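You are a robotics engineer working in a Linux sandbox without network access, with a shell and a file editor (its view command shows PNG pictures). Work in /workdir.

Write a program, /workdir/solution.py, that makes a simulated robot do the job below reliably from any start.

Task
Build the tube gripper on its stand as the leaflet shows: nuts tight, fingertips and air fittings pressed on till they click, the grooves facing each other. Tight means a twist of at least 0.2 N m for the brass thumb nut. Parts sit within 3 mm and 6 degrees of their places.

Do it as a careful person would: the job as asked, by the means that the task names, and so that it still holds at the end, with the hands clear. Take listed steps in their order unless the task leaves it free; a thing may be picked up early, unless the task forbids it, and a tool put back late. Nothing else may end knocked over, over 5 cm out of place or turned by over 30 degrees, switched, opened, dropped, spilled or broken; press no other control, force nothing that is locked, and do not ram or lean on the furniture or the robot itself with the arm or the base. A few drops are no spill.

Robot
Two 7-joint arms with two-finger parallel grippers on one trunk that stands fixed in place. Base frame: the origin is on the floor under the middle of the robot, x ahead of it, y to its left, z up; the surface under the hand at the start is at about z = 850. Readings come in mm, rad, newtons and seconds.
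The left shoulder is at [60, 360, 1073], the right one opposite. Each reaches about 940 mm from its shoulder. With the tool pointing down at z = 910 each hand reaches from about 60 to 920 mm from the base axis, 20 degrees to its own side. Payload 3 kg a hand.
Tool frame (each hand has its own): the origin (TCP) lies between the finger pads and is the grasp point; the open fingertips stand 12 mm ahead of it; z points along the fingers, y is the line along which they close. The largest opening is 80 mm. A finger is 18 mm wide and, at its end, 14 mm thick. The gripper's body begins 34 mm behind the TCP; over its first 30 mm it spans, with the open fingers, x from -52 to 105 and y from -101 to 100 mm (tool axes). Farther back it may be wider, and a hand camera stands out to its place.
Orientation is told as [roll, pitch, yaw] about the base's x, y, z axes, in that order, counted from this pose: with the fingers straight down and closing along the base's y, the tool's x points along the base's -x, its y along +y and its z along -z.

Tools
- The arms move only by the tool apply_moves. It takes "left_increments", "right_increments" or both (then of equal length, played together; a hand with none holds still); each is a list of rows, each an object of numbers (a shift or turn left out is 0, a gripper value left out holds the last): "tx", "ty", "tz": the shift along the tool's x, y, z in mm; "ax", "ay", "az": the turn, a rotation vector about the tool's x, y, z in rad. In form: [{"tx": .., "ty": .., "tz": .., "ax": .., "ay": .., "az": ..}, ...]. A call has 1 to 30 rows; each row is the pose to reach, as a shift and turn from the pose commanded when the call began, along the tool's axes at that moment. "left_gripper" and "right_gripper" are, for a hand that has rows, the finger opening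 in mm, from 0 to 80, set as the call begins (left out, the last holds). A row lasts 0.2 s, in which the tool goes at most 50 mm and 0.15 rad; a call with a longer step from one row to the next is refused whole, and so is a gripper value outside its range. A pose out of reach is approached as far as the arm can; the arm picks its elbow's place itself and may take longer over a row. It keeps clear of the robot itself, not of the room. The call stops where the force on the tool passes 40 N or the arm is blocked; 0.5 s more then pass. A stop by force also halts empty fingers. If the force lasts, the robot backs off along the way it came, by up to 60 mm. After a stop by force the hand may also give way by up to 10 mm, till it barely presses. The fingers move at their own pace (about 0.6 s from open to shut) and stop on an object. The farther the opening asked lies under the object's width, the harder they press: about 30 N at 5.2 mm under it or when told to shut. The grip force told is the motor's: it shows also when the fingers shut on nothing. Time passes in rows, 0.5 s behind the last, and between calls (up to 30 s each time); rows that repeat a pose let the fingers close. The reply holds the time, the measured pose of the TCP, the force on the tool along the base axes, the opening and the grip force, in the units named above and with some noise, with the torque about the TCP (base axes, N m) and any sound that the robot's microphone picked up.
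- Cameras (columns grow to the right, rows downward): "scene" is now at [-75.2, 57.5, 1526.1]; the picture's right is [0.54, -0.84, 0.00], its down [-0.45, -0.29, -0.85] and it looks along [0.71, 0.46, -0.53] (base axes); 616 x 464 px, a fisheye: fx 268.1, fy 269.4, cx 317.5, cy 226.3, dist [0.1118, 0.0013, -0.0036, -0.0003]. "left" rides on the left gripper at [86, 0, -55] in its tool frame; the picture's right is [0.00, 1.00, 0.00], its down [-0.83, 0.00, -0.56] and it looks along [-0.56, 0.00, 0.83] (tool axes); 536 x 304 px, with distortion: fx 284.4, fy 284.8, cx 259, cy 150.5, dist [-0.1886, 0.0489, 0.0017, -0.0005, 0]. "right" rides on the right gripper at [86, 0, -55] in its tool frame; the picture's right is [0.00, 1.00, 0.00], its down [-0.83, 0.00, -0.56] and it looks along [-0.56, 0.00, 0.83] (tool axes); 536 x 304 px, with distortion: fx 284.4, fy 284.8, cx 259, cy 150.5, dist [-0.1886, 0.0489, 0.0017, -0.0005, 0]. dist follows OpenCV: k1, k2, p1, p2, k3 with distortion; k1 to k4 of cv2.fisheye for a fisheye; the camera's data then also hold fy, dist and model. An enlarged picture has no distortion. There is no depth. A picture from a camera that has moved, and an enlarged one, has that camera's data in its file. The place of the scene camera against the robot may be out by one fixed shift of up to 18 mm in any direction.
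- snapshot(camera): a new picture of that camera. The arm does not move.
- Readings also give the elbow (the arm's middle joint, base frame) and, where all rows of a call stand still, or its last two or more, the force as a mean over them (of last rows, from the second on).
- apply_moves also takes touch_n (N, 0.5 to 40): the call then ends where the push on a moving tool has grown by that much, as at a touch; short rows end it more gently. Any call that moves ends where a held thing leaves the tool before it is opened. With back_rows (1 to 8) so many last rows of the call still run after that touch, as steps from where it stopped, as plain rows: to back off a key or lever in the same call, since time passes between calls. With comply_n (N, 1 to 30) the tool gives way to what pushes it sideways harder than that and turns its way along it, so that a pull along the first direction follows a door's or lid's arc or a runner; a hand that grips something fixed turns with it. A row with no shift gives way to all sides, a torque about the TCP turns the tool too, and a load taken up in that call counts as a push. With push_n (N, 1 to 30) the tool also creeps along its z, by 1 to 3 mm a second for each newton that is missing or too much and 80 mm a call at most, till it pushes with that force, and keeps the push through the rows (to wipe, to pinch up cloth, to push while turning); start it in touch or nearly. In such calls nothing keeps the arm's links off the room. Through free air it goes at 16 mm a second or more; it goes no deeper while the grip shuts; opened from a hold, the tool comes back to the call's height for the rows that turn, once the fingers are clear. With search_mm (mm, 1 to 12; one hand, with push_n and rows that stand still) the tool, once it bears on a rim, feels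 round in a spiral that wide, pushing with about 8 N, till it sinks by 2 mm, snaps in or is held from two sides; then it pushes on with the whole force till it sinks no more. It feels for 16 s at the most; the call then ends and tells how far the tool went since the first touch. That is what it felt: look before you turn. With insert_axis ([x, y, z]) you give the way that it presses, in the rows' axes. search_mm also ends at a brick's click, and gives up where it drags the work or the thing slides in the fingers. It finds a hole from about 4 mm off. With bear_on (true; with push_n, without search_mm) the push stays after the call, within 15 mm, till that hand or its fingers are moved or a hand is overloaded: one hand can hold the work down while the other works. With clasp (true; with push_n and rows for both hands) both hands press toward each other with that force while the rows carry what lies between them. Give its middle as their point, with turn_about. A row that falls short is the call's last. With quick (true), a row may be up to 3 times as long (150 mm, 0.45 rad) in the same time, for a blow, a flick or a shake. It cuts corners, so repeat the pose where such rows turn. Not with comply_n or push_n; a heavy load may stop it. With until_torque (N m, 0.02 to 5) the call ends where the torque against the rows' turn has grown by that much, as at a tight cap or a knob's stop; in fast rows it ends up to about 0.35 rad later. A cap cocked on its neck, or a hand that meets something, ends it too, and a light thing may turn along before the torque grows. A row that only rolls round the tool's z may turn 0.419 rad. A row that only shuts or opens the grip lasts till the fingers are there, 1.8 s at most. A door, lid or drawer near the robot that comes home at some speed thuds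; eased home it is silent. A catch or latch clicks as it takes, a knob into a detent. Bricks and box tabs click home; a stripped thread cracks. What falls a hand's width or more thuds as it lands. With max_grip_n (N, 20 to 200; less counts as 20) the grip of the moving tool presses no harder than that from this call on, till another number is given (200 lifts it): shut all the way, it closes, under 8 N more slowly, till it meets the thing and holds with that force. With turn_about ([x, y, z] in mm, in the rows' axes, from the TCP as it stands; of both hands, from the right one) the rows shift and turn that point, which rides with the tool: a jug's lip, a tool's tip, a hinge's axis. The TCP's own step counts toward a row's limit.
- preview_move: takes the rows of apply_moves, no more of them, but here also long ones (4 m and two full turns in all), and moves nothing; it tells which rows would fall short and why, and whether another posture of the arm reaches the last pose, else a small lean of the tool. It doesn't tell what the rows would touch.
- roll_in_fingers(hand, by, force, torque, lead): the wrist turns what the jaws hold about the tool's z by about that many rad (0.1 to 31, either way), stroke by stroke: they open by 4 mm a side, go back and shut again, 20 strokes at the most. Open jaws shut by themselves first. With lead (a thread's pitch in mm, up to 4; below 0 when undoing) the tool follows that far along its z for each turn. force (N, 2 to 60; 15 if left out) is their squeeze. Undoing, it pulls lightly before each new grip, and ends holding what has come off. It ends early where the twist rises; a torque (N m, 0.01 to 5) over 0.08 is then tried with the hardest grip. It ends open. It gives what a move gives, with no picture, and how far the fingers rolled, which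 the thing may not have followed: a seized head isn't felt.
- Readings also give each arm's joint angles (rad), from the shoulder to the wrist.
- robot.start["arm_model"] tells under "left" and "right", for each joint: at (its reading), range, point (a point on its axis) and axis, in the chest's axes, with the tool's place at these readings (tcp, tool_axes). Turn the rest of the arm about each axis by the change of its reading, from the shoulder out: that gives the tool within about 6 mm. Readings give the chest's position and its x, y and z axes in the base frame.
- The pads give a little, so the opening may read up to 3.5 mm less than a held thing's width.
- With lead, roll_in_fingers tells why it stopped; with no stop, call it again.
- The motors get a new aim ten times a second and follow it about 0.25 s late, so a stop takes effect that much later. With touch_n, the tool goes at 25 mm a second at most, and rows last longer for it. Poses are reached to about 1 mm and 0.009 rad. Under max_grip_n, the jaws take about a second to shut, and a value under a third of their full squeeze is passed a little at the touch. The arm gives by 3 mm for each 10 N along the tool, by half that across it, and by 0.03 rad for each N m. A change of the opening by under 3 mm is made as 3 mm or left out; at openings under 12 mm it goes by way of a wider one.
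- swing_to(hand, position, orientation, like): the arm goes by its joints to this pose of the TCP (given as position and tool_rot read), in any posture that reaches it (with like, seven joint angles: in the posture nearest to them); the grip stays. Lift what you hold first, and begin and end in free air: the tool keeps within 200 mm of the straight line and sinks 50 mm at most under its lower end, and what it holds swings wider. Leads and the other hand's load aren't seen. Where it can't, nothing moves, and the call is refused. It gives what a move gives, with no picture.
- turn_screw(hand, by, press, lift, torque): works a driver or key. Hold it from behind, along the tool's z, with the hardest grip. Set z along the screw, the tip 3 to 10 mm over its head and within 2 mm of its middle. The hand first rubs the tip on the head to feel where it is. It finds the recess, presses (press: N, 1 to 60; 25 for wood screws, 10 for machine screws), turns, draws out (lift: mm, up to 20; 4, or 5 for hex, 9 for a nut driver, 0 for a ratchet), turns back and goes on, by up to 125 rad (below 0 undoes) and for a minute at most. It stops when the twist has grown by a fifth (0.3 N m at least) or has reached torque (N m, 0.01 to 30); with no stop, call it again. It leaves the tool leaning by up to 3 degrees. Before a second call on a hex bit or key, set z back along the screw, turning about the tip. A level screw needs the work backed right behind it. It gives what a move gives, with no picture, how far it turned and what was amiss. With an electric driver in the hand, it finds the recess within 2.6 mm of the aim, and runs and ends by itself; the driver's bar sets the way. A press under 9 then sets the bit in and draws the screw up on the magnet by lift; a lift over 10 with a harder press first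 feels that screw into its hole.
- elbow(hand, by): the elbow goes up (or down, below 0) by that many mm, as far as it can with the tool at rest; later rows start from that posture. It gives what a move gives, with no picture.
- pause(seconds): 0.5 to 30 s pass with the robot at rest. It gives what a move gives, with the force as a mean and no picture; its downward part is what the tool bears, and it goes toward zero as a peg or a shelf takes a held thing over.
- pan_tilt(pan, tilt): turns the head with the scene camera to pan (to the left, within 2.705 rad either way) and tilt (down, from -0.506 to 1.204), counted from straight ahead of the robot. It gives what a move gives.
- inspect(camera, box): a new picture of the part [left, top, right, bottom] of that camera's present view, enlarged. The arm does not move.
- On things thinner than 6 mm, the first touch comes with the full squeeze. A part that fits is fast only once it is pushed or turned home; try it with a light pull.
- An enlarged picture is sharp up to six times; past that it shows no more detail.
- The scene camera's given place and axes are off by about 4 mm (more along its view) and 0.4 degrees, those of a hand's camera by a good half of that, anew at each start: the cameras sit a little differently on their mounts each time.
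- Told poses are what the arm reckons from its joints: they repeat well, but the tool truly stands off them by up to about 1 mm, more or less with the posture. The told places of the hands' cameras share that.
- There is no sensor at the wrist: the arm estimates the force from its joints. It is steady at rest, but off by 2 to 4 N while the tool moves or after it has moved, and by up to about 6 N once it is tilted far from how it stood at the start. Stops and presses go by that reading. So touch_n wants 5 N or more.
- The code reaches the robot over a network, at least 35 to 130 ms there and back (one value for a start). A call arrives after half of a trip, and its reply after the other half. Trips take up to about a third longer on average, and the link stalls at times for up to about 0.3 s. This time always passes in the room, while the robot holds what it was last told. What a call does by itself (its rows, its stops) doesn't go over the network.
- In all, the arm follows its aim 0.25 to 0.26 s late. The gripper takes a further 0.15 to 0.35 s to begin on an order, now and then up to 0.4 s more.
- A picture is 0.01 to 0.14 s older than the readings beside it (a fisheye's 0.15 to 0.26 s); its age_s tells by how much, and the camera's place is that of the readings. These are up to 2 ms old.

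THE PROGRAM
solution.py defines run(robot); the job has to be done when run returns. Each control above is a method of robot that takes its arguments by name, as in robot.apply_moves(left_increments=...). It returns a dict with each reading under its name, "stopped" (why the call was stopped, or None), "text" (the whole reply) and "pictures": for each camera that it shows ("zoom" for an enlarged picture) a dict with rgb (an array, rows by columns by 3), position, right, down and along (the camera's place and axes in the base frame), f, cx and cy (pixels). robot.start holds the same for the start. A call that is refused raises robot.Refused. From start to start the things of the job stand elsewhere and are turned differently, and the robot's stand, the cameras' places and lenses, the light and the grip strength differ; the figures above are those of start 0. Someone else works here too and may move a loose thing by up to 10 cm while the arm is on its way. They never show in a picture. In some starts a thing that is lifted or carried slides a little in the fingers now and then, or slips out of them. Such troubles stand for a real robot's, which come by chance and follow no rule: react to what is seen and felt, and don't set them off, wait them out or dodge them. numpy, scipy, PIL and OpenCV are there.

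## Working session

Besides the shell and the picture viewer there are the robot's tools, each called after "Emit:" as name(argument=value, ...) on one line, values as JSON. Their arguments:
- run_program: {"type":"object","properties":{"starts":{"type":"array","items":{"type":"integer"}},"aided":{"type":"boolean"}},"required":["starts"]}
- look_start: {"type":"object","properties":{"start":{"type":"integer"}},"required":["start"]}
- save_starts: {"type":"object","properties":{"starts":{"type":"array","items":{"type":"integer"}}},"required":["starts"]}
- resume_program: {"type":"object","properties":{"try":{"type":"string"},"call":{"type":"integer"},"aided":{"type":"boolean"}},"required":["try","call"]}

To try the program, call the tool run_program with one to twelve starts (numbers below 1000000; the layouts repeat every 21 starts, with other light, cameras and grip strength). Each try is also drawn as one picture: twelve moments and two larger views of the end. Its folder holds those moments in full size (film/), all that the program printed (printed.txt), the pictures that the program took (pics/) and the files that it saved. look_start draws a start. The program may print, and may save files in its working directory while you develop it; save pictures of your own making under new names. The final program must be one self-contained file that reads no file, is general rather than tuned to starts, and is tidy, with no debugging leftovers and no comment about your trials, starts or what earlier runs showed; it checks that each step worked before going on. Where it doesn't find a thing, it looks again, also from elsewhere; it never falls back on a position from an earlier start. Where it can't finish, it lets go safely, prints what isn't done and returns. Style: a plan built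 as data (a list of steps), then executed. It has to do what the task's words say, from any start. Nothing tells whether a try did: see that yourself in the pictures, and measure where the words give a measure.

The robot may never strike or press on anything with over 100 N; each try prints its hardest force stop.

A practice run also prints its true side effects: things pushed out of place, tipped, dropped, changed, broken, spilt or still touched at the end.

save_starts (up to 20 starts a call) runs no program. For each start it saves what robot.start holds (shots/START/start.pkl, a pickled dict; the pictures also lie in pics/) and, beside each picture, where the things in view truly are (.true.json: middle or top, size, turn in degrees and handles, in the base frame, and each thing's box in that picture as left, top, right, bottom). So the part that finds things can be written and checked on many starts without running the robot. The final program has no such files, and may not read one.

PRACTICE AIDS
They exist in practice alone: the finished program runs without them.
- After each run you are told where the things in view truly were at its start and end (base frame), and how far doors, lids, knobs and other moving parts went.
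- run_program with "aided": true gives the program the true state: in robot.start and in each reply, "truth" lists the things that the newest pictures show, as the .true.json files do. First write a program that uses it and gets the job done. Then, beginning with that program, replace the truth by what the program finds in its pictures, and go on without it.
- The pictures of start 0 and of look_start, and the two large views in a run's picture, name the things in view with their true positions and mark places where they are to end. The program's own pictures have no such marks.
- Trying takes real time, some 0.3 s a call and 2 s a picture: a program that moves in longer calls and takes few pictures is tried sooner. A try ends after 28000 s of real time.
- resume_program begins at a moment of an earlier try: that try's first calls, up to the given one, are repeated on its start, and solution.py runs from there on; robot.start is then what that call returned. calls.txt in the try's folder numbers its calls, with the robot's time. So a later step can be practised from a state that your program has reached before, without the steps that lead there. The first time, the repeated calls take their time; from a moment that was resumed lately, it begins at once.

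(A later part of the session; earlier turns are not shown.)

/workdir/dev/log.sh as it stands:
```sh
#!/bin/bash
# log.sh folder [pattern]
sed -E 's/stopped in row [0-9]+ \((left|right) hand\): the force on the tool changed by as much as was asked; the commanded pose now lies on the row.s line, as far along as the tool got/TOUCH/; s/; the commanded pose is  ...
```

```bash
cd /workdir; for s in 5 2; do echo "### $s"; W=150 dev/log.sh 021_start$s | sed -n '/===== right air/,$p' | grep -v "swung\|survey" | head -90; done
```

```text
### 5
 655 992s ===== right air fitting
 655 992s likely air fitting [(0.66, [589.0, 180.0]), (0.01, [492.0, 37.0])]
 666 1013s examine left air fitting 0.80 score 48 col 0.86 at [587.3 180.8 866.5] up [1. 0. -0.02] low 859.3
 666 1013s move left rest width 14 tcp in part [-13.8 0. 14.6] pick [-17. -46.] put [-10. 135.] to [394. 0. 857.] up [-1. -0. 0.] cpu 83 mem 196
 669 1021s pregrasp air fitting 0.87 score 54 col 0.76 at [587.9 180.6 865.2] up [-0.97 -0.26 -0.02] low 858.3 d [0.56 -0.26 -0. ] [-0.1 -0.1 -0.3] de
 674 1028s descent None [-0.32 -0.56 -0.12] gap 0.0 14
 676 1031s ASTRAY (array([588.75, 180.65, 870.37]),)
 686 1042s examine left air fitting 0.76 score 43 col 0.84 at [581.7 175.7 866.7] up [1. 0.02 -0.02] low 859.5
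 686 1042s NO MOVE
 686 1042s likely air fitting [(0.01, [492.0, 37.0])]
 751 1113s likely air fitting [(0.59, [582.0, 175.0]), (0.72, [471.0, 32.0])]
 765 1138s examine left air fitting 0.74 score 40 col 0.81 at [581.4 175.7 866.6] up [1. 0. -0.04] low 859.2
 765 1138s NO MOVE
 765 1138s likely air fitting [(0.72, [471.0, 32.0])]
 779 1160s examine left air fitting 0.43 score 3 col 0.37 at [463.6 33. 866.1] up [0.96 0.02 0.28] low 858.2 UNSURE
 779 1160s likely air fitting [(0.06, [497.0, 45.0])]
 841 1224s likely air fitting [(0.63, [471.0, 33.0]), (0.62, [583.0, 175.0])]
 852 1244s examine left air fitting 0.78 score 42 col 0.77 at [471. 33.4 859.8] up [0.92 -0.05 0.39] low 851.2
 852 1244s move right rest width 14 tcp in part [-13.5 0. 20.6] pick [-8. -8.] put [15. 90.] to [404. -14. 857.] up [-1. -0. 0.] cpu 129 mem 219
 860 1269s pregrasp air fitting 0.89 score 56 col 0.72 at [472. 32. 858.6] up [-0.92 -0. 0.39] low 850.0 d [0.99 -1.36 -0. ] [0. 0.1 0.2] deg
 865 1275s descent None [0.44 -0.11 -0.81] gap 11.5 14
 869 1281s in hand air fitting 0.86 score 50 col 0.44 at [403.8 0.3 871.1] up [-1. 0. -0.01] low 864.0 d [-0.79 0.19 -0.01] [-0.4 0. -0.2] deg UNSURE
 882 1297s examine right air fitting 0.81 score 47 col 0.75 at [401.6 -0.4 858.2] up [0.99 -0.15 -0.01] low 851.2
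 882 1297s move right final width 14 tcp in part [-8.8 0. 24.8] pick [50. 90.] put [-40. 14.] to [589. 43. 884.] up [0. 0. 1.] cpu 133 mem 219
 885 1304s pregrasp air fitting 0.86 score 52 col 0.72 at [401.4 -0.5 857. ] up [-1. 0. -0.01] low 849.9 d [-0.21 -0.06 0. ] [-0.2 0. -0.6] deg
 890 1310s descent None [-0.03 0.19 0.53] gap 11.9 14
 894 1318s work 0.57 score 229 at [619. 59.7 922.4] up [-0. 0. 1.] low 858.6 d [0.63 -0.45 0.13] [0. 0. 0.1] deg
 896 1319s in hand air fitting 0.86 score 44 col 0.52 at [589. 42.6 916.5] up [-0.03 -0. 1. ] low 902.5 d [-0.15 0.43 -0.37] [-0.6 1.4 0. ] deg
 896 1319s room -1.0
 900 1325s lower TOUCH [0.08 0.62 2.15] [1.1, 1.6, -1.6]
 901 1326s push 2.0 0.1 [1.2, 1.2, 1.7] None
 902 1327s push 4.0 0.2 [0.9, 0.6, 5.8] None
 903 1328s push 6.0 0.3 [0.1, -0.6, 9.8] None
 904 1330s push 8.0 0.4 [-0.3, -1.3, 13.7] None
 905 1331s push 10.0 0.5 [-0.7, -2.1, 17.5] None
 906 1332s push 12.0 0.9 [-0.6, -2.5, 20.6] None
 907 1333s push 14.0 1.1 [-1.1, -2.4, 23.6] None
 909 1336s SOUND heard: snap 'snap'
 911 1337s work 0.68 score 492 at [619.3 59.6 922.5] up [-0. 0. 1.] low 858.7 d [0.26 -0.11 0.09] [0.1 0.1 0.7] deg
 911 1337s seat air fitting 0.67 score 24 col 0.61 at [589.8 41.7 898.4] up [0.01 0.02 1. ] low 884.3 d [-0.03 0.12 0.62] [-0.8 -0.9 -0. ] deg
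 911 1337s ===== left air fitting
 911 1337s likely air fitting [(0.62, [583.0, 175.0])]
 923 1360s examine left air fitting 0.80 score 48 col 0.84 at [581.5 175.9 866.6] up [1. -0. -0.02] low 859.4
 923 1360s NO MOVE
 923 1360s likely air fitting [(0.2, [584.0, 46.0])]
 987 1427s likely air fitting [(0.57, [582.0, 175.0])]
 997 1446s examine left air fitting 0.76 score 43 col 0.67 at [581.5 175.8 866.9] up [1. -0. -0.03] low 859.6
 997 1446s NO MOVE
 997 1446s likely air fitting [(0.06, [590.0, 39.0])]
1062 1516s likely air fitting [(0.59, [582.0, 175.0]), (0.33, [585.0, 45.0])]
1074 1538s examine left air fitting 0.82 score 49 col 0.75 at [581.7 175.8 866.1] up [1. -0. -0.02] low 858.9
1074 1538s NO MOVE
1074 1538s likely air fitting [(0.25, [591.0, 37.0])]
1085 1557s examine left air fitting 0.44 score 2 col 0.21 at [606.3 43.9 888.1] up [0.58 -0.03 0.82] low 875.0 UNSURE
1085 1557s likely air fitting [(0.72, [583.0, 176.0]), (0.37, [588.0, 43.0])]
1085 1557s FAILED left air fitting found no air fitting that a hand could take
1088 1567s ===== right jaw sensor
1088 1567s likely jaw sensor [(0.82, [500.0, -132.0]), (0.8, [723.0, -233.0]), (0.35, [652.0, 13.0]), (0.18, [789.0, -73.0])]
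1097 1580s examine right jaw sensor 0.85 score 44 col 0.86 at [500.4 -132.2 881.1] up [-0.01 0.01 1. ] low 859.6
1097 1580s move left final width 13.7 tcp in part [-0.2 0. 34. ] pick [-6. -55.] put [-5. 0.] to [590. 6. 878.] up [0. 0. 1.] cpu 184 mem 219
1102 1598s pregrasp jaw sensor 0.82 score 47 col 0.86 at [500.5 -131.3 879.6] up [0.01 -0. 1. ] low 858.1 d [0.12 0.9 -0. ] [0.2 -0. 0.1] deg
1107 1604s descent None [0.16 0.21 -0.13] gap 12.6 13.7
1111 1610s work 0.78 score 302 at [618. 60.7 922.5] up [-0. -0. 1.] low 858.7 d [-1.32 1.14 0.01] [-0. 0. -0.6] deg
1113 1612s in hand jaw sensor 0.83 score 47 col 0.85 at [587.8 7.6 929.9] up [-0.02 0.01 1. ] low 908.3 d [-0.06 0.14 -0.16] [0.7 1.1 -0. ] deg
1113 1612s room 4.65
1117 1619s lower TOUCH [0.32 0.19 1.44] [-0.3, 0.7, 0.7]
1120 1622s work 0.79 score 402 at [618.2 60.9 922.5] up [-0. 0. 1.] low 858.7 d [0.21 0.15 -0.02] [-0. -0. -0.1] deg
1120 1622s seat jaw sensor 0.91 score 38 at [588.2 7.4 900.4] up [0.01 -0. 1. ] low 878.8 d [-0.03 0.18 1.24] [-0.8 0.1 0. ] deg
1120 1622s ===== left jaw sensor
1120 1622s likely jaw sensor [(0.8, [723.0, -233.0]), (0.42, [598.0, 22.0]), (0.18, [789.0, -73.0]), (0.02, [844.0, 201.0])]
1134 1646s examine right jaw sensor 0.79 score 38 col 0.89 at [720.7 -231.9 880.7] up [0.01 -0.02 1. ] low 859.1
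1134 1646s move right final width 13.7 tcp in part [-0.3 0. 34. ] pick [-11. 5.] put [-10. -0.] to [589. 115. 878.] up [0. 0. 1.] cpu 189 mem 219
1136 1653s pregrasp jaw sensor 0.83 score 48 col 0.72 at [721.5 -232.1 879.7] up [0.01 -0.01 1. ] low 858.1 d [0.8 -0.15 0. ] [0.3 0.2 0.3] deg
1139 1658s descent None [0.96 0.88 -0.04] gap 12.6 13.7
1143 1666s work 0.69 score 289 at [618.4 59.6 922.5] up [-0. -0. 1.] low 858.7 d [0.22 -1.3 0. ] [0. 0. 0.5] deg
1145 1668s in hand jaw sensor 0.82 score 46 col 0.93 at [589.4 112.8 924.5] up [-0.14 -0.01 0.99] low 902.6 d [0.41 -0.35 -1.58] [-0.5 7.9 0.1] deg
1145 1668s room 4.49
1149 1674s lower TOUCH [0.46 0.37 3.32] [1.0, 1.7, -2.4]
1150 1684s search [2.96 1.77 -0.28] | stopped in row 3 (right hand): it sank and bears again, or is held from two sides
1153 1687s work 0.65 score 290 at [618.6 60.4 922.5] up [-0. -0. 1.] low 858.7 d [0.18 0.89 0.02] [-0. 0. -0.2] deg
1153 1687s seat jaw sensor 0.89 score 39 at [589.2 114.9 901.4] up [0.02 0. 1. ] low 879.8 d [0.01 0.29 1.82] [-1.2 -0.1 -0. ] deg
FAILED left air fitting found no air fitting that a hand could take
The gripper is built.
### 2
 676 1029s ===== right air fitting
 676 1029s likely air fitting [(0.56, [556.0, 112.0]), (0.55, [577.0, -174.0])]
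 686 1043s examine left air fitting 0.80 score 46 col 0.76 at [558. 111.4 866.2] up [0.99 -0.15 -0.03] low 859.0
 686 1043s move right final width 14 tcp in part [-8.4 0. 25.6] pick [57. 161.] put [-35. -3.] to [644. 125. 884.] up [0. -0. 1.] cpu 78 mem 187
 692 1061s pregrasp air fitting 0.83 score 44 col 0.83 at [558.9 111.3 865.2] up [-1. -0. -0.03] low 857.9 d [0.95 -0.14 0. ] [-0. -0. -0.] deg
 697 1068s descent None [0.06 -0.24 -0.01] gap 12.5 14
 702 1077s work 0.51 score 156 at [677.9 141.8 922.4] up [-0. -0. 1.] low 858.9 d [3.1 -0.08 0.11] [0.1 0. 0.4] deg UNSURE
 702 1077s PUT BACK
 707 1086s in hand air fitting 0.79 score 42 col 0.56 at [558.5 110.3 880.3] up [-1. 0. 0.06] low 873.1 d [0.42 -0. 0.07] [1.7 4.9 0.2] deg
 722 1114s examine left 0.67 score 626 at [674.5 142.4 924.2] up [0. 0. 1.] low 860.5
 732 1139s examine left air fitting 0.79 score 45 col 0.75 at [558. 111.8 866.4] up [0.99 0.15 -0.02] low 859.3
 732 1139s move right final width 14 tcp in part [-8.4 0. 25.6] pick [56. 162.] put [-35. -3.] to [644. 126. 884.] up [0. 0. 1.] cpu 94 mem 252
 740 1160s pregrasp air fitting 0.83 score 44 col 0.89 at [558.6 111.7 865.2] up [-1. -0. -0.02] low 857.9 d [0.6 -0.05 0. ] [0. 0. -0.3] deg
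 745 1166s descent None [0.19 1.2 0.93] gap 12.5 14
 750 1176s work 0.46 score 94 at [676.6 142.5 922.2] up [-0. 0. 1.] low 858.5 d [2.13 0.3 0.09] [0.2 -0. 0.8] deg UNSURE
 750 1176s PUT BACK
 755 1185s in hand air fitting 0.77 score 41 col 0.51 at [557.7 112.2 879.9] up [-1. 0. 0.07] low 872.7 d [-0.05 -0.01 -0.09] [1.5 4.7 -0.2] deg
 770 1213s examine left 0.67 score 635 at [674.6 142.5 924.2] up [0. 0. 1.] low 860.4
 780 1238s examine left air fitting 0.77 score 43 col 0.81 at [559.4 111.7 866.5] up [0.99 0.14 -0.02] low 859.4
 780 1238s move right final width 14 tcp in part [-8.4 0. 25.6] pick [56. 163.] put [-35. -3.] to [644. 126. 884.] up [0. 0. 1.] cpu 110 mem 254
 788 1259s pregrasp air fitting 0.80 score 41 col 0.83 at [559.8 111.5 865.1] up [-1. -0. -0.02] low 857.9 d [0.44 -0.21 0. ] [0. 0. -0.7] deg
 793 1266s descent None [-0.11 0.92 -0.07] gap 12.3 14
 798 1275s work 0.40 score -2 at [676.9 142.1 922.2] up [0. 0. 1.] low 858.8 d [2.21 -0.14 0.08] [-0. -0. 1.2] deg UNSURE
 798 1275s PUT BACK
 803 1284s in hand air fitting 0.77 score 34 col 0.54 at [560.3 110.4 879.3] up [-1. 0.01 -0. ] low 872.3 d [1.22 -0.19 -0.85] [0.2 0.7 -0.1] deg
 818 1311s examine left 0.67 score 620 at [674.5 142.4 924.6] up [0. 0. 1.] low 860.7
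 828 1337s examine left air fitting 0.80 score 46 col 0.71 at [558. 112.1 865.9] up [0.99 -0.15 -0.02] low 858.8
 828 1337s move right final width 14 tcp in part [-8.4 0. 25.6] pick [56. 164.] put [-35. -3.] to [644. 126. 884.] up [0. 0. 1.] cpu 126 mem 258
 836 1358s pregrasp air fitting 0.80 score 41 col 0.83 at [558.4 112.2 865.1] up [-1. -0. -0.02] low 857.9 d [0.42 0.11 0. ] [0. 0. -0.5] deg
 841 1365s descent None [-0.33 0.47 0.12] gap 12.5 14
 846 1374s work 0.55 score 225 at [676.9 142.4 922.3] up [-0. -0. 1.] low 858.9 d [2.36 0.31 0.19] [0. 0. -0.1] deg
 848 1376s in hand air fitting 0.83 score 40 col 0.60 at [647. 126.1 916.9] up [-0. -0. 1.] low 902.9 d [-0.04 -0.22 -0.16] [0.1 -0.2 0. ] deg
 848 1376s room 0.82
 850 1378s lower TOUCH [0.08 -0.17 8.97] [-0.4, 0.1, -1.4]
 851 1385s search [0.58 1.33 1.97] | stopped in row 3 (right hand): it sank and bears again, or is held from two sides
 852 1387s push 2.0 0.2 [-1.6, -2.5, 2.1] None
 853 1388s push 4.0 0.3 [-1.6, -3.0, 5.2] None
 854 1389s push 6.0 0.3 [-4.5, -5.4, 8.8] None
 855 1390s push 8.0 0.4 [-3.0, -5.0, 11.9] None
 856 1392s push 10.0 0.5 [-3.5, -5.7, 15.2] None
 857 1393s push 12.0 0.8 [-4.0, -6.4, 18.0] None
 858 1394s push 14.0 2.1 [-4.8, -6.9, 19.8] None
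 862 1398s work 0.44 score 64 at [678.5 143.3 922.4] up [-0. -0. 1.] low 858.8 d [1.55 0.9 0.1 ] [0.1 0. -0. ] deg UNSURE
 862 1398s seat air fitting 0.51 score 11 col 0.48 at [646.6 126.1 900.1] up [0.02 0. 1. ] low 886.1 d [-0. 0.14 2.44] [-1. -0.2 -0. ] deg UNSURE
 862 1398s ASTRAY (array([647.52, 127.21, 898.13]),)
 874 1421s examine left air fitting 0.52 score 9 col 0.52 at [657.7 130.7 887.3] up [0.29 -0.08 0.95] low 873.0 UNSURE
 880 1431s likely air fitting [(0.64, [579.0, -176.0]), (0.01, [645.0, 127.0])]
 891 1452s examine right air fitting 0.78 score 44 col 0.73 at [576.6 -173.3 858.2] up [-1. 0. -0.02] low 851.0
 891 1452s NO MOVE
 891 1452s likely air fitting [(0.01, [645.0, 127.0])]
 957 1530s likely air fitting [(0.67, [578.0, -173.0]), (0.19, [646.0, 128.0])]
 966 1544s examine right air fitting 0.73 score 37 col 0.78 at [576.7 -173.4 858. ] up [1. -0. -0.03] low 850.7
 966 1544s NO MOVE
 966 1544s likely air fitting [(0.19, [646.0, 128.0])]
1031 1622s likely air fitting [(0.62, [577.0, -172.0]), (0.12, [645.0, 128.0])]
1041 1638s examine right air fitting 0.68 score 32 col 0.78 at [576.7 -173.3 857.8] up [1. -0. -0.02] low 850.6
1041 1638s NO MOVE
1041 1638s likely air fitting [(0.12, [645.0, 128.0])]
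1041 1638s FAILED right air fitting found no air fitting that a hand could take
1046 1652s ===== left air fitting
1046 1652s likely air fitting [(0.12, [645.0, 128.0])]
1108 1716s likely air fitting [(0.69, [577.0, -172.0]), (0.18, [646.0, 128.0])]
1117 1730s examine right air fitting 0.71 score 36 col 0.81 at [576.6 -173.3 857.9] up [0.99 0.15 -0.03] low 850.7
1117 1730s NO MOVE
1117 1730s likely air fitting [(0.18, [646.0, 128.0])]
1183 1806s likely air fitting [(0.66, [578.0, -173.0]), (0.18, [646.0, 127.0])]
1192 1819s examine right air fitting 0.73 score 38 col 0.75 at [576.6 -173.5 858. ] up [-1. 0. -0.02] low 850.8
1192 1819s NO MOVE
1192 1819s likely air fitting [(0.18, [646.0, 127.0])]
1207 1849s examine left air fitting 0.54 score 10 col 0.51 at [657.1 130.4 889.1] up [0.3 -0. 0.95] low 874.8 UNSURE
1207 1849s likely air fitting [(0.0, [650.0, 129.0])]
1207 1849s FAILED left air fitting found no air fitting that a hand could take
1210 1862s ===== right jaw sensor
1210 1862s likely jaw sensor [(0.79, [622.0, -251.0]), (0.71, [547.0, 29.0]), (0.28, [691.0, 104.0]), (0.03, [847.0, 21.0])]
1220 1876s examine right jaw sensor 0.81 score 41 col 0.82 at [620.8 -250.7 872.7] up [0.02 0. 1. ] low 851.1
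1220 1876s move left final width 13.7 tcp in part [-6.2 0. 39.7] pick [-14. -50.] put [-15. 27.] to [645. 90. 878.] up [-0. 0. 1.] cpu 213 mem 258
1225 1893s pregrasp jaw sensor 0.81 score 48 col 0.79 at [620.8 -252. 871.6] up [-0.01 0.01 1. ] low 850.0 d [0.06 -1.3 -0. ] [-0.4 0.4 0.7] deg
1230 1900s descent None [0.98 -0.19 -0.05] gap 12.1 13.7
1234 1907s work 0.72 score 303 at [676.3 144.3 922.3] up [-0. -0. 1.] low 858.9 d [-0.68 1.88 0.03] [-0. 0. -0.3] deg
1236 1909s in hand jaw sensor 0.81 score 43 col 0.78 at [643.1 91.4 925. ] up [-0.01 0. 1. ] low 903.5 d [-0.39 0.1 0.36] [-0.1 0.3 -0. ] deg
1236 1909s room 9.06
1240 1915s lower TOUCH [0.25 -0.1 1.72] [-0.7, 0.5, 1.3]
1243 1918s work 0.77 score 416 at [676.4 144.2 922.4] up [-0. -0. 1.] low 858.9 d [0.09 -0.05 0.02] [0. -0. 0.1] deg
1243 1918s seat jaw sensor 0.85 score 36 at [644. 91.8 900.6] up [-0.01 -0. 1. ] low 879.0 d [0.04 -0.15 1.36] [0.5 0. 0. ] deg
1243 1918s ===== left jaw sensor
1243 1918s likely jaw sensor [(0.71, [547.0, 29.0]), (0.03, [847.0, 21.0]), (0.02, [861.0, 112.0]), (0.0, [697.0, 195.0])]
1253 1931s examine left jaw sensor 0.87 score 47 col 0.89 at [546.5 27.8 880.7] up [-0. 0. 1.] low 859.2
1253 1931s move left final width 13.7 tcp in part [-0.2 0. 34. ] pick [-5. -45.] put [-5. -3.] to [650. 200. 878.] up [-0. 0. 1.] cpu 217 mem 258
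1255 1938s pregrasp jaw sensor 0.87 score 53 col 0.93 at [547.1 27.7 879.6] up [-0. -0. 1.] low 858.1 d [0.6 -0.17 -0. ] [-0. -0. 0.] deg
1260 1945s descent None [0.85 -0.38 0.78] gap 12.5 13.7
```

```bash
cd /workdir; for s in 3 4; do echo "### $s"; W=135 dev/log.sh 021_start$s "=====|move|room|lower|search|push 14|SOUND|seat |UNSURE|ASTRAY|PUT|HOP|FAIL|NO MOVE" | sed -n '/===== right air/,$p' | head -48; done
```

```text
### 3
 931 1502s ===== right air fitting
 945 1526s move left rest width 14 tcp in part [9.3 0. 14.8] pick [-7. -68.] put [-5. -45.] to [471. -20. 857.] up [1. 0. 0.] cpu 145 m
 977 1588s move right final width 14 tcp in part [-8.8 0. 24.8] pick [51. 135.] put [-40. -0.] to [656. 121. 884.] up [-0. 0. 1.] cpu 1
 989 1609s work 0.48 score 118 at [686.8 137.6 922.3] up [-0. -0. 1.] low 858.8 d [1.44 -1.5 0.09] [0. 0.1 0.3] deg UNSURE
 989 1609s PUT BACK
1022 1678s move right final width 14 tcp in part [-8.8 0. 24.8] pick [50. 135.] put [-40. -0.] to [656. 121. 884.] up [0. 0. 1.] cpu 16
1034 1699s work 0.52 score 166 at [687.2 137.3 922.2] up [-0. -0. 1.] low 858.7 d [1.62 -1.89 0.09] [0. 0.1 0.5] deg UNSURE
1034 1699s PUT BACK
1067 1768s move right final width 14 tcp in part [-8.8 0. 24.8] pick [51. 135.] put [-40. -0.] to [656. 121. 884.] up [0. 0. 1.] cpu 17
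1079 1788s work 0.54 score 191 at [686.9 137.5 922.2] up [-0. -0. 1.] low 858.7 d [1.32 -1.89 0.12] [0.1 0.1 0.4] deg UNSURE
1079 1788s PUT BACK
1110 1852s move right final width 14 tcp in part [-8.8 0. 24.8] pick [50. 135.] put [-40. -15.] to [656. 121. 884.] up [0. 0. 1.] cpu 1
1123 1874s work 0.48 score 94 at [686.4 136.5 922.2] up [0. -0. 1.] low 858.7 d [0.73 -2.6 0.05] [-0. 0. 1.2] deg UNSURE
1123 1874s PUT BACK
1126 1883s SOUND heard: thud 'thud'
1126 1883s ASTRAY (array([453.57, -0.47, 1006.89]),)
1151 1935s examine right air fitting 0.16 score -28 col 0.01 at [435. 3.4 855.8] up [0.94 -0.05 0.35] low 847.6 UNSURE
1170 1966s move right final width 14 tcp in part [-8.8 0. 24.8] pick [51. 134.] put [-40. -0.] to [656. 121. 884.] up [0. 0. 1.] cpu 20
1187 2000s work 0.48 score 109 at [687.4 138. 922.2] up [0. -0. 1.] low 858.8 d [1.83 -1.3 0.09] [-0. 0. 0.8] deg UNSURE
1187 2000s PUT BACK
1218 2060s move right final width 14 tcp in part [-8.8 0. 24.8] pick [51. 134.] put [-40. -0.] to [656. 121. 884.] up [0. 0. 1.] cpu 21
1236 2095s work 0.43 score 40 at [687.9 138.2 922.3] up [-0. -0. 1.] low 858.8 d [2.06 -1.05 0.13] [0. 0. 0.7] deg UNSURE
1236 2095s PUT BACK
1266 2153s move right final width 14 tcp in part [-8.8 0. 24.8] pick [51. 134.] put [-40. -0.] to [656. 121. 884.] up [0. 0. 1.] cpu 23
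1283 2188s work 0.54 score 192 at [686.9 137.7 922.2] up [-0. -0. 1.] low 858.8 d [1.1 -1.5 0.11] [0. 0.1 0.2] deg UNSURE
1283 2188s PUT BACK
1313 2246s move right final width 14 tcp in part [-8.8 0. 24.8] pick [51. 133.] put [-40. -0.] to [656. 121. 884.] up [0. 0. 1.] cpu 24
1330 2282s work 0.53 score 184 at [687.2 137.4 922.2] up [-0. -0. 1.] low 858.7 d [1.52 -1.89 0.1 ] [0. 0. 0.5] deg UNSURE
1330 2282s PUT BACK
1361 2343s move right final width 14 tcp in part [-8.8 0. 24.8] pick [51. 133.] put [-40. -0.] to [656. 121. 884.] up [0. 0. 1.] cpu 25
1378 2379s work 0.51 score 149 at [687. 137.3 922.2] up [-0. -0. 1.] low 858.7 d [1.46 -2.01 0.08] [0. 0.1 0.3] deg UNSURE
1378 2379s PUT BACK
1409 2440s move right final width 14 tcp in part [-8.8 0. 24.8] pick [51. 133.] put [-40. -0.] to [656. 121. 884.] up [0. 0. 1.] cpu 27
1423 2470s ASTRAY (array([383.34, 78.81, 947.63]),)
1435 2492s examine left air fitting 0.35 score -6 col 0.01 at [385.9 68.4 864.6] up [0.23 -0.05 0.97] low 850.3 UNSURE
1451 2514s move right final width 14 tcp in part [-8.8 0. 24.8] pick [51. 129.] put [-40. -0.] to [656. 121. 884.] up [0. 0. 1.] cpu 27
1468 2550s work 0.49 score 123 at [687.5 137.2 922.3] up [-0. -0. 1.] low 858.8 d [1.74 -1.75 0.14] [0. 0. 0.5] deg UNSURE
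1468 2550s PUT BACK
1499 2611s move right final width 14 tcp in part [-8.8 0. 24.8] pick [51. 130.] put [-40. -0.] to [656. 121. 884.] up [0. 0. 1.] cpu 28
1516 2647s work 0.53 score 173 at [686.8 137.6 922.2] up [-0. -0. 1.] low 858.7 d [1.03 -1.4 0.1 ] [0. 0.1 0.2] deg UNSURE
1516 2647s PUT BACK
1546 2707s move right final width 14 tcp in part [-8.8 0. 24.8] pick [51. 129.] put [-40. -0.] to [656. 121. 884.] up [0. 0. 1.] cpu 30
1563 2743s work 0.49 score 123 at [687.8 137.7 922.2] up [-0. -0. 1.] low 858.7 d [2.1 -1.31 0.07] [0. 0.1 0.8] deg UNSURE
1563 2743s PUT BACK
1582 2777s FAILED right air fitting could not fit the air fitting
1584 2794s ===== left air fitting
1597 2812s move right rest width 14 tcp in part [-14. 0. 17.] pick [1. 56.] put [0. -180.] to [485. -40. 857.] up [-1. -0. 0.] cpu 318 
1607 2832s ASTRAY (array([717. , -186.8 , 861.76]),)
### 4
 724 1077s ===== right air fitting
 736 1093s move left rest width 14 tcp in part [9.2 0. 14.5] pick [44. -178.] put [45. -45.] to [399. -10. 857.] up [1. 0. 0.] cpu 92 m
 768 1149s move right final width 14 tcp in part [-8.8 0. 24.8] pick [51. 135.] put [-40. 14.] to [574. 36. 884.] up [0. 0. 1.] cpu 96 
 784 1184s work 0.48 score 104 at [605.5 54.5 922.5] up [-0. 0. 1.] low 858.8 d [2.19 0.81 0.16] [0.1 0.1 -0.8] deg UNSURE
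 784 1184s PUT BACK
 819 1257s move right final width 14 tcp in part [-8.8 0. 24.8] pick [51. 135.] put [-40. 15.] to [574. 35. 884.] up [0. 0. 1.] cpu 111
 832 1281s work 0.40 score 2 at [604.2 52.6 922.2] up [0. 0. 1.] low 858.8 d [0.2 0. 0.05] [-0. -0. 0.4] deg UNSURE
 832 1281s PUT BACK
 862 1343s move right final width 14 tcp in part [-8.8 0. 24.8] pick [51. 135.] put [-40. 15.] to [574. 35. 884.] up [0. 0. 1.] cpu 127
 880 1380s work 0.44 score 54 at [605.8 55.4 922.2] up [-0. -0. 1.] low 858.7 d [1.83 2.55 0.12] [0.1 0. -1.5] deg UNSURE
 880 1380s PUT BACK
 910 1441s NO MOVE
 985 1531s move right rest width 14 tcp in part [8.7 0. 15.7] pick [13. 168.] put [15. 90.] to [360. 84. 857.] up [1. 0. 0.] cpu 161 me
1018 1590s move right rest width 14 tcp in part [9. 0. 17.2] pick [3. 90.] put [5. 90.] to [400. 94. 857.] up [1. 0. 0.] cpu 165 mem 26
1052 1650s move left rest width 14 tcp in part [-9.8 0. 17.3] pick [21. -90.] put [20. -90.] to [360. -56. 857.] up [-1. -0. 0.] cpu 16
1080 1696s move left rest width 14 tcp in part [-9.8 0. 17.3] pick [20. -90.] put [20. -90.] to [390. 94. 857.] up [-1. -0. 0.] cpu 173
1109 1742s move left rest width 14 tcp in part [-9.8 0. 17.3] pick [21. -90.] put [20. -90.] to [360. -56. 857.] up [-1. -0. 0.] cpu 17
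1138 1788s move left rest width 14 tcp in part [-9.8 0. 17.3] pick [21. -90.] put [20. -90.] to [400. 94. 857.] up [-1. -0. 0.] cpu 181
1170 1839s move right final width 14 tcp in part [11.5 0. 25. ] pick [-35. 90.] put [55. 165.] to [575. 35. 884.] up [0. 0. 1.] cpu 184
1178 1860s pregrasp air fitting 0.83 score 44 col 0.35 at [399.7 82.8 857.1] up [1. 0. -0.01] low 850.0 d [0.01 3.12 0.01] [-0.2 0. -0.
1178 1860s ASTRAY (array([399.65, 79.64, 857.08]),)
1192 1884s move left rest width 14 tcp in part [-9.8 0. 17.3] pick [21. -90.] put [20. -90.] to [360. -56. 857.] up [-1. -0. 0.] cpu 18
1220 1930s move left rest width 14 tcp in part [-9.8 0. 17.3] pick [21. -91.] put [20. -90.] to [400. 94. 857.] up [-1. -0. 0.] cpu 190
1252 1979s move left rest width 14 tcp in part [-9.8 0. 17.3] pick [21. -89.] put [20. -90.] to [360. -56. 857.] up [-1. -0. 0.] cpu 19
1265 2000s FAILED right air fitting could not fit the air fitting
1268 2008s ===== left air fitting
1278 2022s move right final width 14 tcp in part [-8.8 0. 24.8] pick [51. 136.] put [-40. 15.] to [575. 71. 884.] up [0. 0. 1.] cpu 196
1296 2061s work 0.47 score 86 at [604.8 54.1 922.2] up [0. -0. 1.] low 858.8 d [0.65 1.37 0.11] [-0. 0. -2.1] deg UNSURE
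1296 2061s PUT BACK
1298 2067s SOUND heard: thud 'thud'
1298 2067s ASTRAY (array([462.36, 41.11, 1002.79]),)
1319 2109s examine left air fitting 0.40 score 0 col 0.01 at [480.9 47.3 863.5] up [0.57 0.18 0.8 ] low 850.6 UNSURE
1334 2129s move right rest width 28 tcp in part [-8.9 -1.6 14. ] pick [5. 10.] put [-10. 180.] to [400. -4. 857.] up [-1. -0. 0.] cpu 2
1370 2195s move right final width 14 tcp in part [-8.8 0. 24.8] pick [51. 88.] put [-40. 15.] to [575. 71. 884.] up [0. 0. 1.] cpu 215 
1387 2227s work 0.42 score 32 at [604.5 52.6 922.2] up [0. -0. 1.] low 858.7 d [0.16 -0.12 0.03] [-0. 0. 0.3] deg UNSURE
1387 2227s PUT BACK
1416 2282s move right final width 14 tcp in part [-8.8 0. 24.8] pick [51. 89.] put [-40. 15.] to [575. 71. 884.] up [0. 0. 1.] cpu 229 
1433 2315s work 0.47 score 88 at [605.1 53.3 922.2] up [-0. -0. 1.] low 858.6 d [1.08 0.55 0.08] [0.1 0.1 -1.4] deg UNSURE
1433 2315s PUT BACK
1463 2371s move right rest width 14 tcp in part [-9. 0. 18.8] pick [7. 89.] put [5. 45.] to [380. 0. 857.] up [-1. -0. 0.] cpu 242 mem 
1496 2429s move right final width 14 tcp in part [-8.8 0. 24.8] pick [51. 45.] put [-40. 15.] to [575. 71. 884.] up [0. 0. 1.] cpu 246 
1513 2462s work 0.49 score 111 at [605. 53.2 922.3] up [-0. -0. 1.] low 858.8 d [0.85 0.41 0.14] [0. 0. -1.6] deg UNSURE
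1513 2462s PUT BACK
1542 2518s move right rest width 14 tcp in part [-8.9 0. 19.6] pick [11. 45.] put [10. 90.] to [390. -4. 857.] up [-1. -0. 0.] cpu 259 
1559 2548s in hand air fitting 0.86 score 50 col 0.44 at [389.6 10.2 872.1] up [-1. -0. 0.] low 865.1 d [0.51 0.18 0.13] [0. -0. -0.3] 
1575 2575s move right final width 14 tcp in part [-8.8 0. 24.8] pick [51. 90.] put [-40. 15.] to [575. 71. 884.] up [0. 0. 1.] cpu 262 
1592 2609s work 0.51 score 137 at [604.7 53.7 922.3] up [-0. -0. 1.] low 858.8 d [0.57 1.05 0.15] [0.1 0. -1.9] deg UNSURE
1592 2609s PUT BACK
```

```bash
cd /workdir; cat dev/mont.py; python dev/mont.py /tmp/m.png 2 0 1.4 runs/021_start3/fits/0989_work.jpg runs/021_start4/fits/0832_work.jpg runs/021_start2/fits/0750_work.jpg runs/021_start6/fits/0744_work.jpg
```

```text
import sys
from PIL import Image
def mont(files,out,cols=3,rot=0,scale=1):
    ims=[Image.open(f).convert('RGB') if isinstance(f,str) else Image.fromarray(f) for f in files]
    if rot: ims=[i.rotate(rot,expand=True) for i in ims]
    w=max(i.width for i in ims);h=max(i.height for i in ims)
    W=Image.new('RGB',(w*cols,h*((len(ims)+cols-1)//cols)))
    for k,i in enumerate(ims): W.paste(i,(w*(k%cols),h*(k//cols)))
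    if scale!=1: W=W.resize((int(W.width*scale),int(W.height*scale)),Image.LANCZOS)
    W.save(out)
if __name__=='__main__':
    mont(sys.argv[5:],sys.argv[1],int(sys.argv[2]),int(sys.argv[3]),float(sys.argv[4]))
```

View /tmp/m.png

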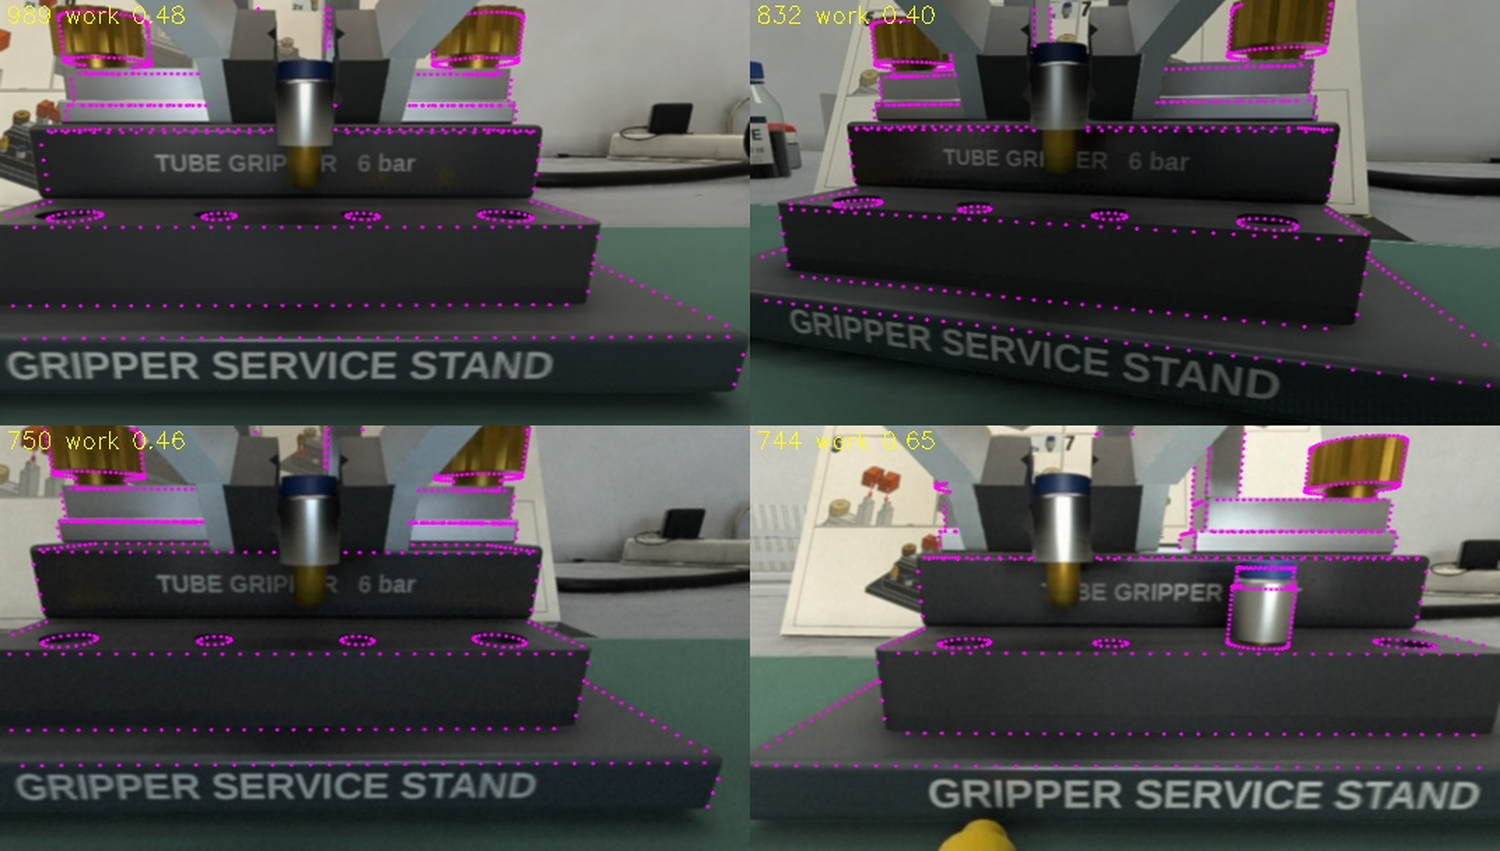

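```bash
cd /workdir; for s in 1 2 3 4 5 6 8; do echo "### $s"; W=125 dev/log.sh 021_start$s | sed -n '1,/===== right air/p' | grep -E -B1 "SOUND" | grep -v "^--" | awk '/SOUND/{printf "%s || %s\n", prev, $0} {prev=$0}' ; W=125 dev/log.sh 021_start$s | sed -n '1,/===== right air/p' | grep -E "UNSURE|ASTRAY|PUT|HOP|FAIL|NO MOVE|by way|no view"; done
```

```text
### 1
 236 373s ASTRAY (array([675.63, 148.34, 950.26]),)
 643 985s by way of home
 643 985s by way of home
 643 985s PUT BACK
 667 1016s by way of home
 667 1016s by way of home
 667 1016s PUT BACK
 690 1045s by way of home
 690 1045s by way of home
 690 1045s PUT BACK
 715 1077s HOP None [-2.2 -0.7 -21.53] [-0. -0. 0.] [0.45 1.18 0.06 0.41 -0.04 1.55 0.18] [0.46 1.06 0.03 0.58 -0.02 1.5 0.18
 715 1077s by way of home
 715 1077s by way of home
 715 1077s PUT BACK
 721 1085s by way of home
 721 1085s by way of home
 721 1085s FAILED right fingertip found no clear way for the arm
 721 1085s by way of home
 721 1085s by way of home
 721 1085s by way of home
 721 1085s by way of home
 721 1085s FAILED left fingertip found no clear way for the arm
 721 1085s by way of home
 721 1085s by way of home
### 2
 623 942s push 8.0 1.4 [-4.9, 2.1, 12.1] None ||  624 943s SOUND heard: snap 'snap'
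 671 1024s push 8.0 0.9 [-4.7, 0.3, 12.8] None ||  672 1026s SOUND heard: snap 'snap'
 193 291s ASTRAY (array([768.31, -46.35, 866.1 ]),)
 203 303s examine right thumb nut 0.37 score -4 col 0.02 at [789.5 -48.2 862.3] up [0.79 0.02 -0.61] low 847.4 UNSURE
### 3
 636 982s push 6.0 0.2 [-5.5, 1.4, 10.2] None ||  637 983s SOUND heard: snap 'snap'
 703 1097s by way of home ||  709 1113s SOUND heard: thud 'thud'
 926 1496s push 10.0 1.4 [-1.0, -0.3, 15.8] None ||  927 1498s SOUND heard: snap 'snap'
 105 136s ASTRAY (array([705.2 , 447.71, 951.7 ]),)
 551 833s ASTRAY (array([707.05, -124.28, 915.97]),)
 560 845s examine right fingertip 0.47 score 12 col 0.89 at [687.2 -125.9 869.8] up [-0.29 0.96 -0.01] low 857.4 UNSURE
 666 1034s ASTRAY (array([705.13, -41.06, 926.48]),)
 675 1046s examine right fingertip 0.22 score -19 col 0.27 at [721.3 -46.5 875.9] up [0.35 0.91 0.22] low 861.0 UNSURE
 703 1097s by way of home
 709 1113s ASTRAY (array([509.55, 371.92, 1143.73]),)
 719 1125s examine left fingertip 0.04 score -62 col 0.05 at [525.8 377.3 864.4] up [0.45 -0.89 -0.06] low 850.5 UNSURE
 814 1302s ASTRAY (array([445.66, -5.38, 989.93]),)
 826 1324s examine right fingertip 0.29 score -20 col 0.05 at [439.5 -10.8 854.4] up [-0.37 -0.93 0.01] low 841.5 UNSURE
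### 4
 620 915s descent None [0.22 -0.08 0.33] gap 19.3 20.0 ||  622 919s SOUND heard: thud 'thud'
 674 1000s push 8.0 1.0 [-4.3, -2.8, 11.8] None ||  675 1001s SOUND heard: snap 'snap'
 719 1072s push 10.0 2.9 [-4.3, -1.8, 12.6] None ||  720 1073s SOUND heard: snap 'snap'
 370 546s ASTRAY (array([769.1 , -214.9 , 858.16]),)
 380 556s examine right thumb nut 0.00 score -53 col 0.02 at [777.5 -202.1 863.2] up [0.85 0.13 0.5 ] low 850.4 UNSURE
 602 888s ASTRAY (array([389.53, -0.13, 987.62]),)
 622 919s ASTRAY (array([454.37, 11.27, 1006.47]),)
 634 940s examine left fingertip 0.51 score 19 col 0.79 at [432.9 9.7 862.2] up [0.03 -0.99 0.11] low 850.8 UNSURE
### 5
 615 939s push 8.0 1.1 [-3.3, -1.9, 11.8] None ||  616 940s SOUND heard: snap 'snap'
 650 987s push 8.0 0.6 [-3.8, -3.0, 10.8] None ||  651 988s SOUND heard: snap 'snap'
 194 309s ASTRAY (array([668.16, -132.92, 866.17]),)
 204 320s examine right thumb nut 0.00 score -53 col 0.02 at [661.2 -138.3 871.7] up [0.85 0.07 0.52] low 858.9 UNSURE
### 6
 547 831s push 10.0 1.6 [-4.1, -0.5, 14.4] None ||  548 832s SOUND heard: snap 'snap'
 621 955s push 8.0 0.7 [-5.0, 1.6, 14.0] None ||  622 956s SOUND heard: snap 'snap'
### 8
 645 939s push 10.0 2.9 [-3.7, -0.3, 14.0] None ||  646 940s SOUND heard: snap 'snap'
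 711 1043s push 6.0 0.2 [-4.5, 1.3, 12.0] None ||  712 1044s SOUND heard: snap 'snap'
 95 111s NO MOVE
```

```bash
cd /workdir; python dev/mont.py /tmp/m.png 1 0 1.3 runs/021_start10/fits/0096_examine.jpg runs/021_start10/fits/0178_examine.jpg;  W=175 dev/log.sh 021_start1 | sed -n '/===== right fingertip/,/===== left fingertip/p' | head -24
```

```text
 621 949s ===== right fingertip
 621 949s likely fingertip [(0.86, [774.0, -1.0]), (0.74, [757.0, 90.0])]
 635 972s examine right fingertip 0.92 score 82 at [773.7 -0.8 870.2] up [0.01 0. 1. ] low 859.2
 635 972s move right final width 19.2 tcp in part [0. 0. 21.] pick [0. 16.] put [0. 179.] to [676. 96. 964.] up [-0. 0. 1.] cpu 79 mem 183
 638 979s pregrasp fingertip 0.88 score 56 at [775. -0.4 869.1] up [0.01 0. 1. ] low 858.0 d [1.34 0.44 0.01] [-0. 0.1 0.4] deg
 643 985s descent None [0.19 0.19 -0.24] gap 18.6 19.2
 643 985s by way of home
 643 985s by way of home
 643 985s PUT BACK
 646 988s in hand fingertip 0.91 score 62 at [773. -1.3 885. ] up [-0.01 0. 1. ] low 873.9 d [-0.87 -0.08 1.38] [-0.4 -0.1 -0.3] deg
 659 1003s examine right fingertip 0.91 score 82 at [772.8 -1. 870.2] up [0. 0.01 1. ] low 859.1
 659 1003s move right final width 19.2 tcp in part [0. 0. 21.] pick [0. 16.] put [0. 179.] to [676. 96. 964.] up [-0. 0. 1.] cpu 83 mem 191
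 662 1009s pregrasp fingertip 0.85 score 53 at [773.8 -0.7 869.1] up [0.01 0.01 1. ] low 858.0 d [1.07 0.26 0.01] [-0. 0.1 0.6] deg
 667 1016s descent None [0.38 -0.13 0.68] gap 18.6 19.2
 667 1016s by way of home
 667 1016s by way of home
 667 1016s PUT BACK
 670 1018s in hand fingertip 0.93 score 64 at [771.8 -1.3 885.3] up [0. 0. 1.] low 874.2 d [-0.64 -0.07 1.04] [-0.2 0. -0.3] deg
 683 1033s examine right fingertip 0.88 score 76 at [772.3 -0.5 870.2] up [0.01 0.01 1. ] low 859.1
 683 1033s move right final width 19.2 tcp in part [0. 0. 21.] pick [0. 16.] put [0. 179.] to [676. 96. 964.] up [-0. 0. 1.] cpu 87 mem 193
 686 1039s pregrasp fingertip 0.94 score 65 at [773.4 -0.3 869.1] up [0.01 0.01 1. ] low 858.0 d [1.04 0.18 0.01] [0. 0.1 0.5] deg
 690 1045s descent None [-0.08 0.37 -0.6 ] gap 18.6 19.2
 690 1045s by way of home
 690 1045s by way of home
```

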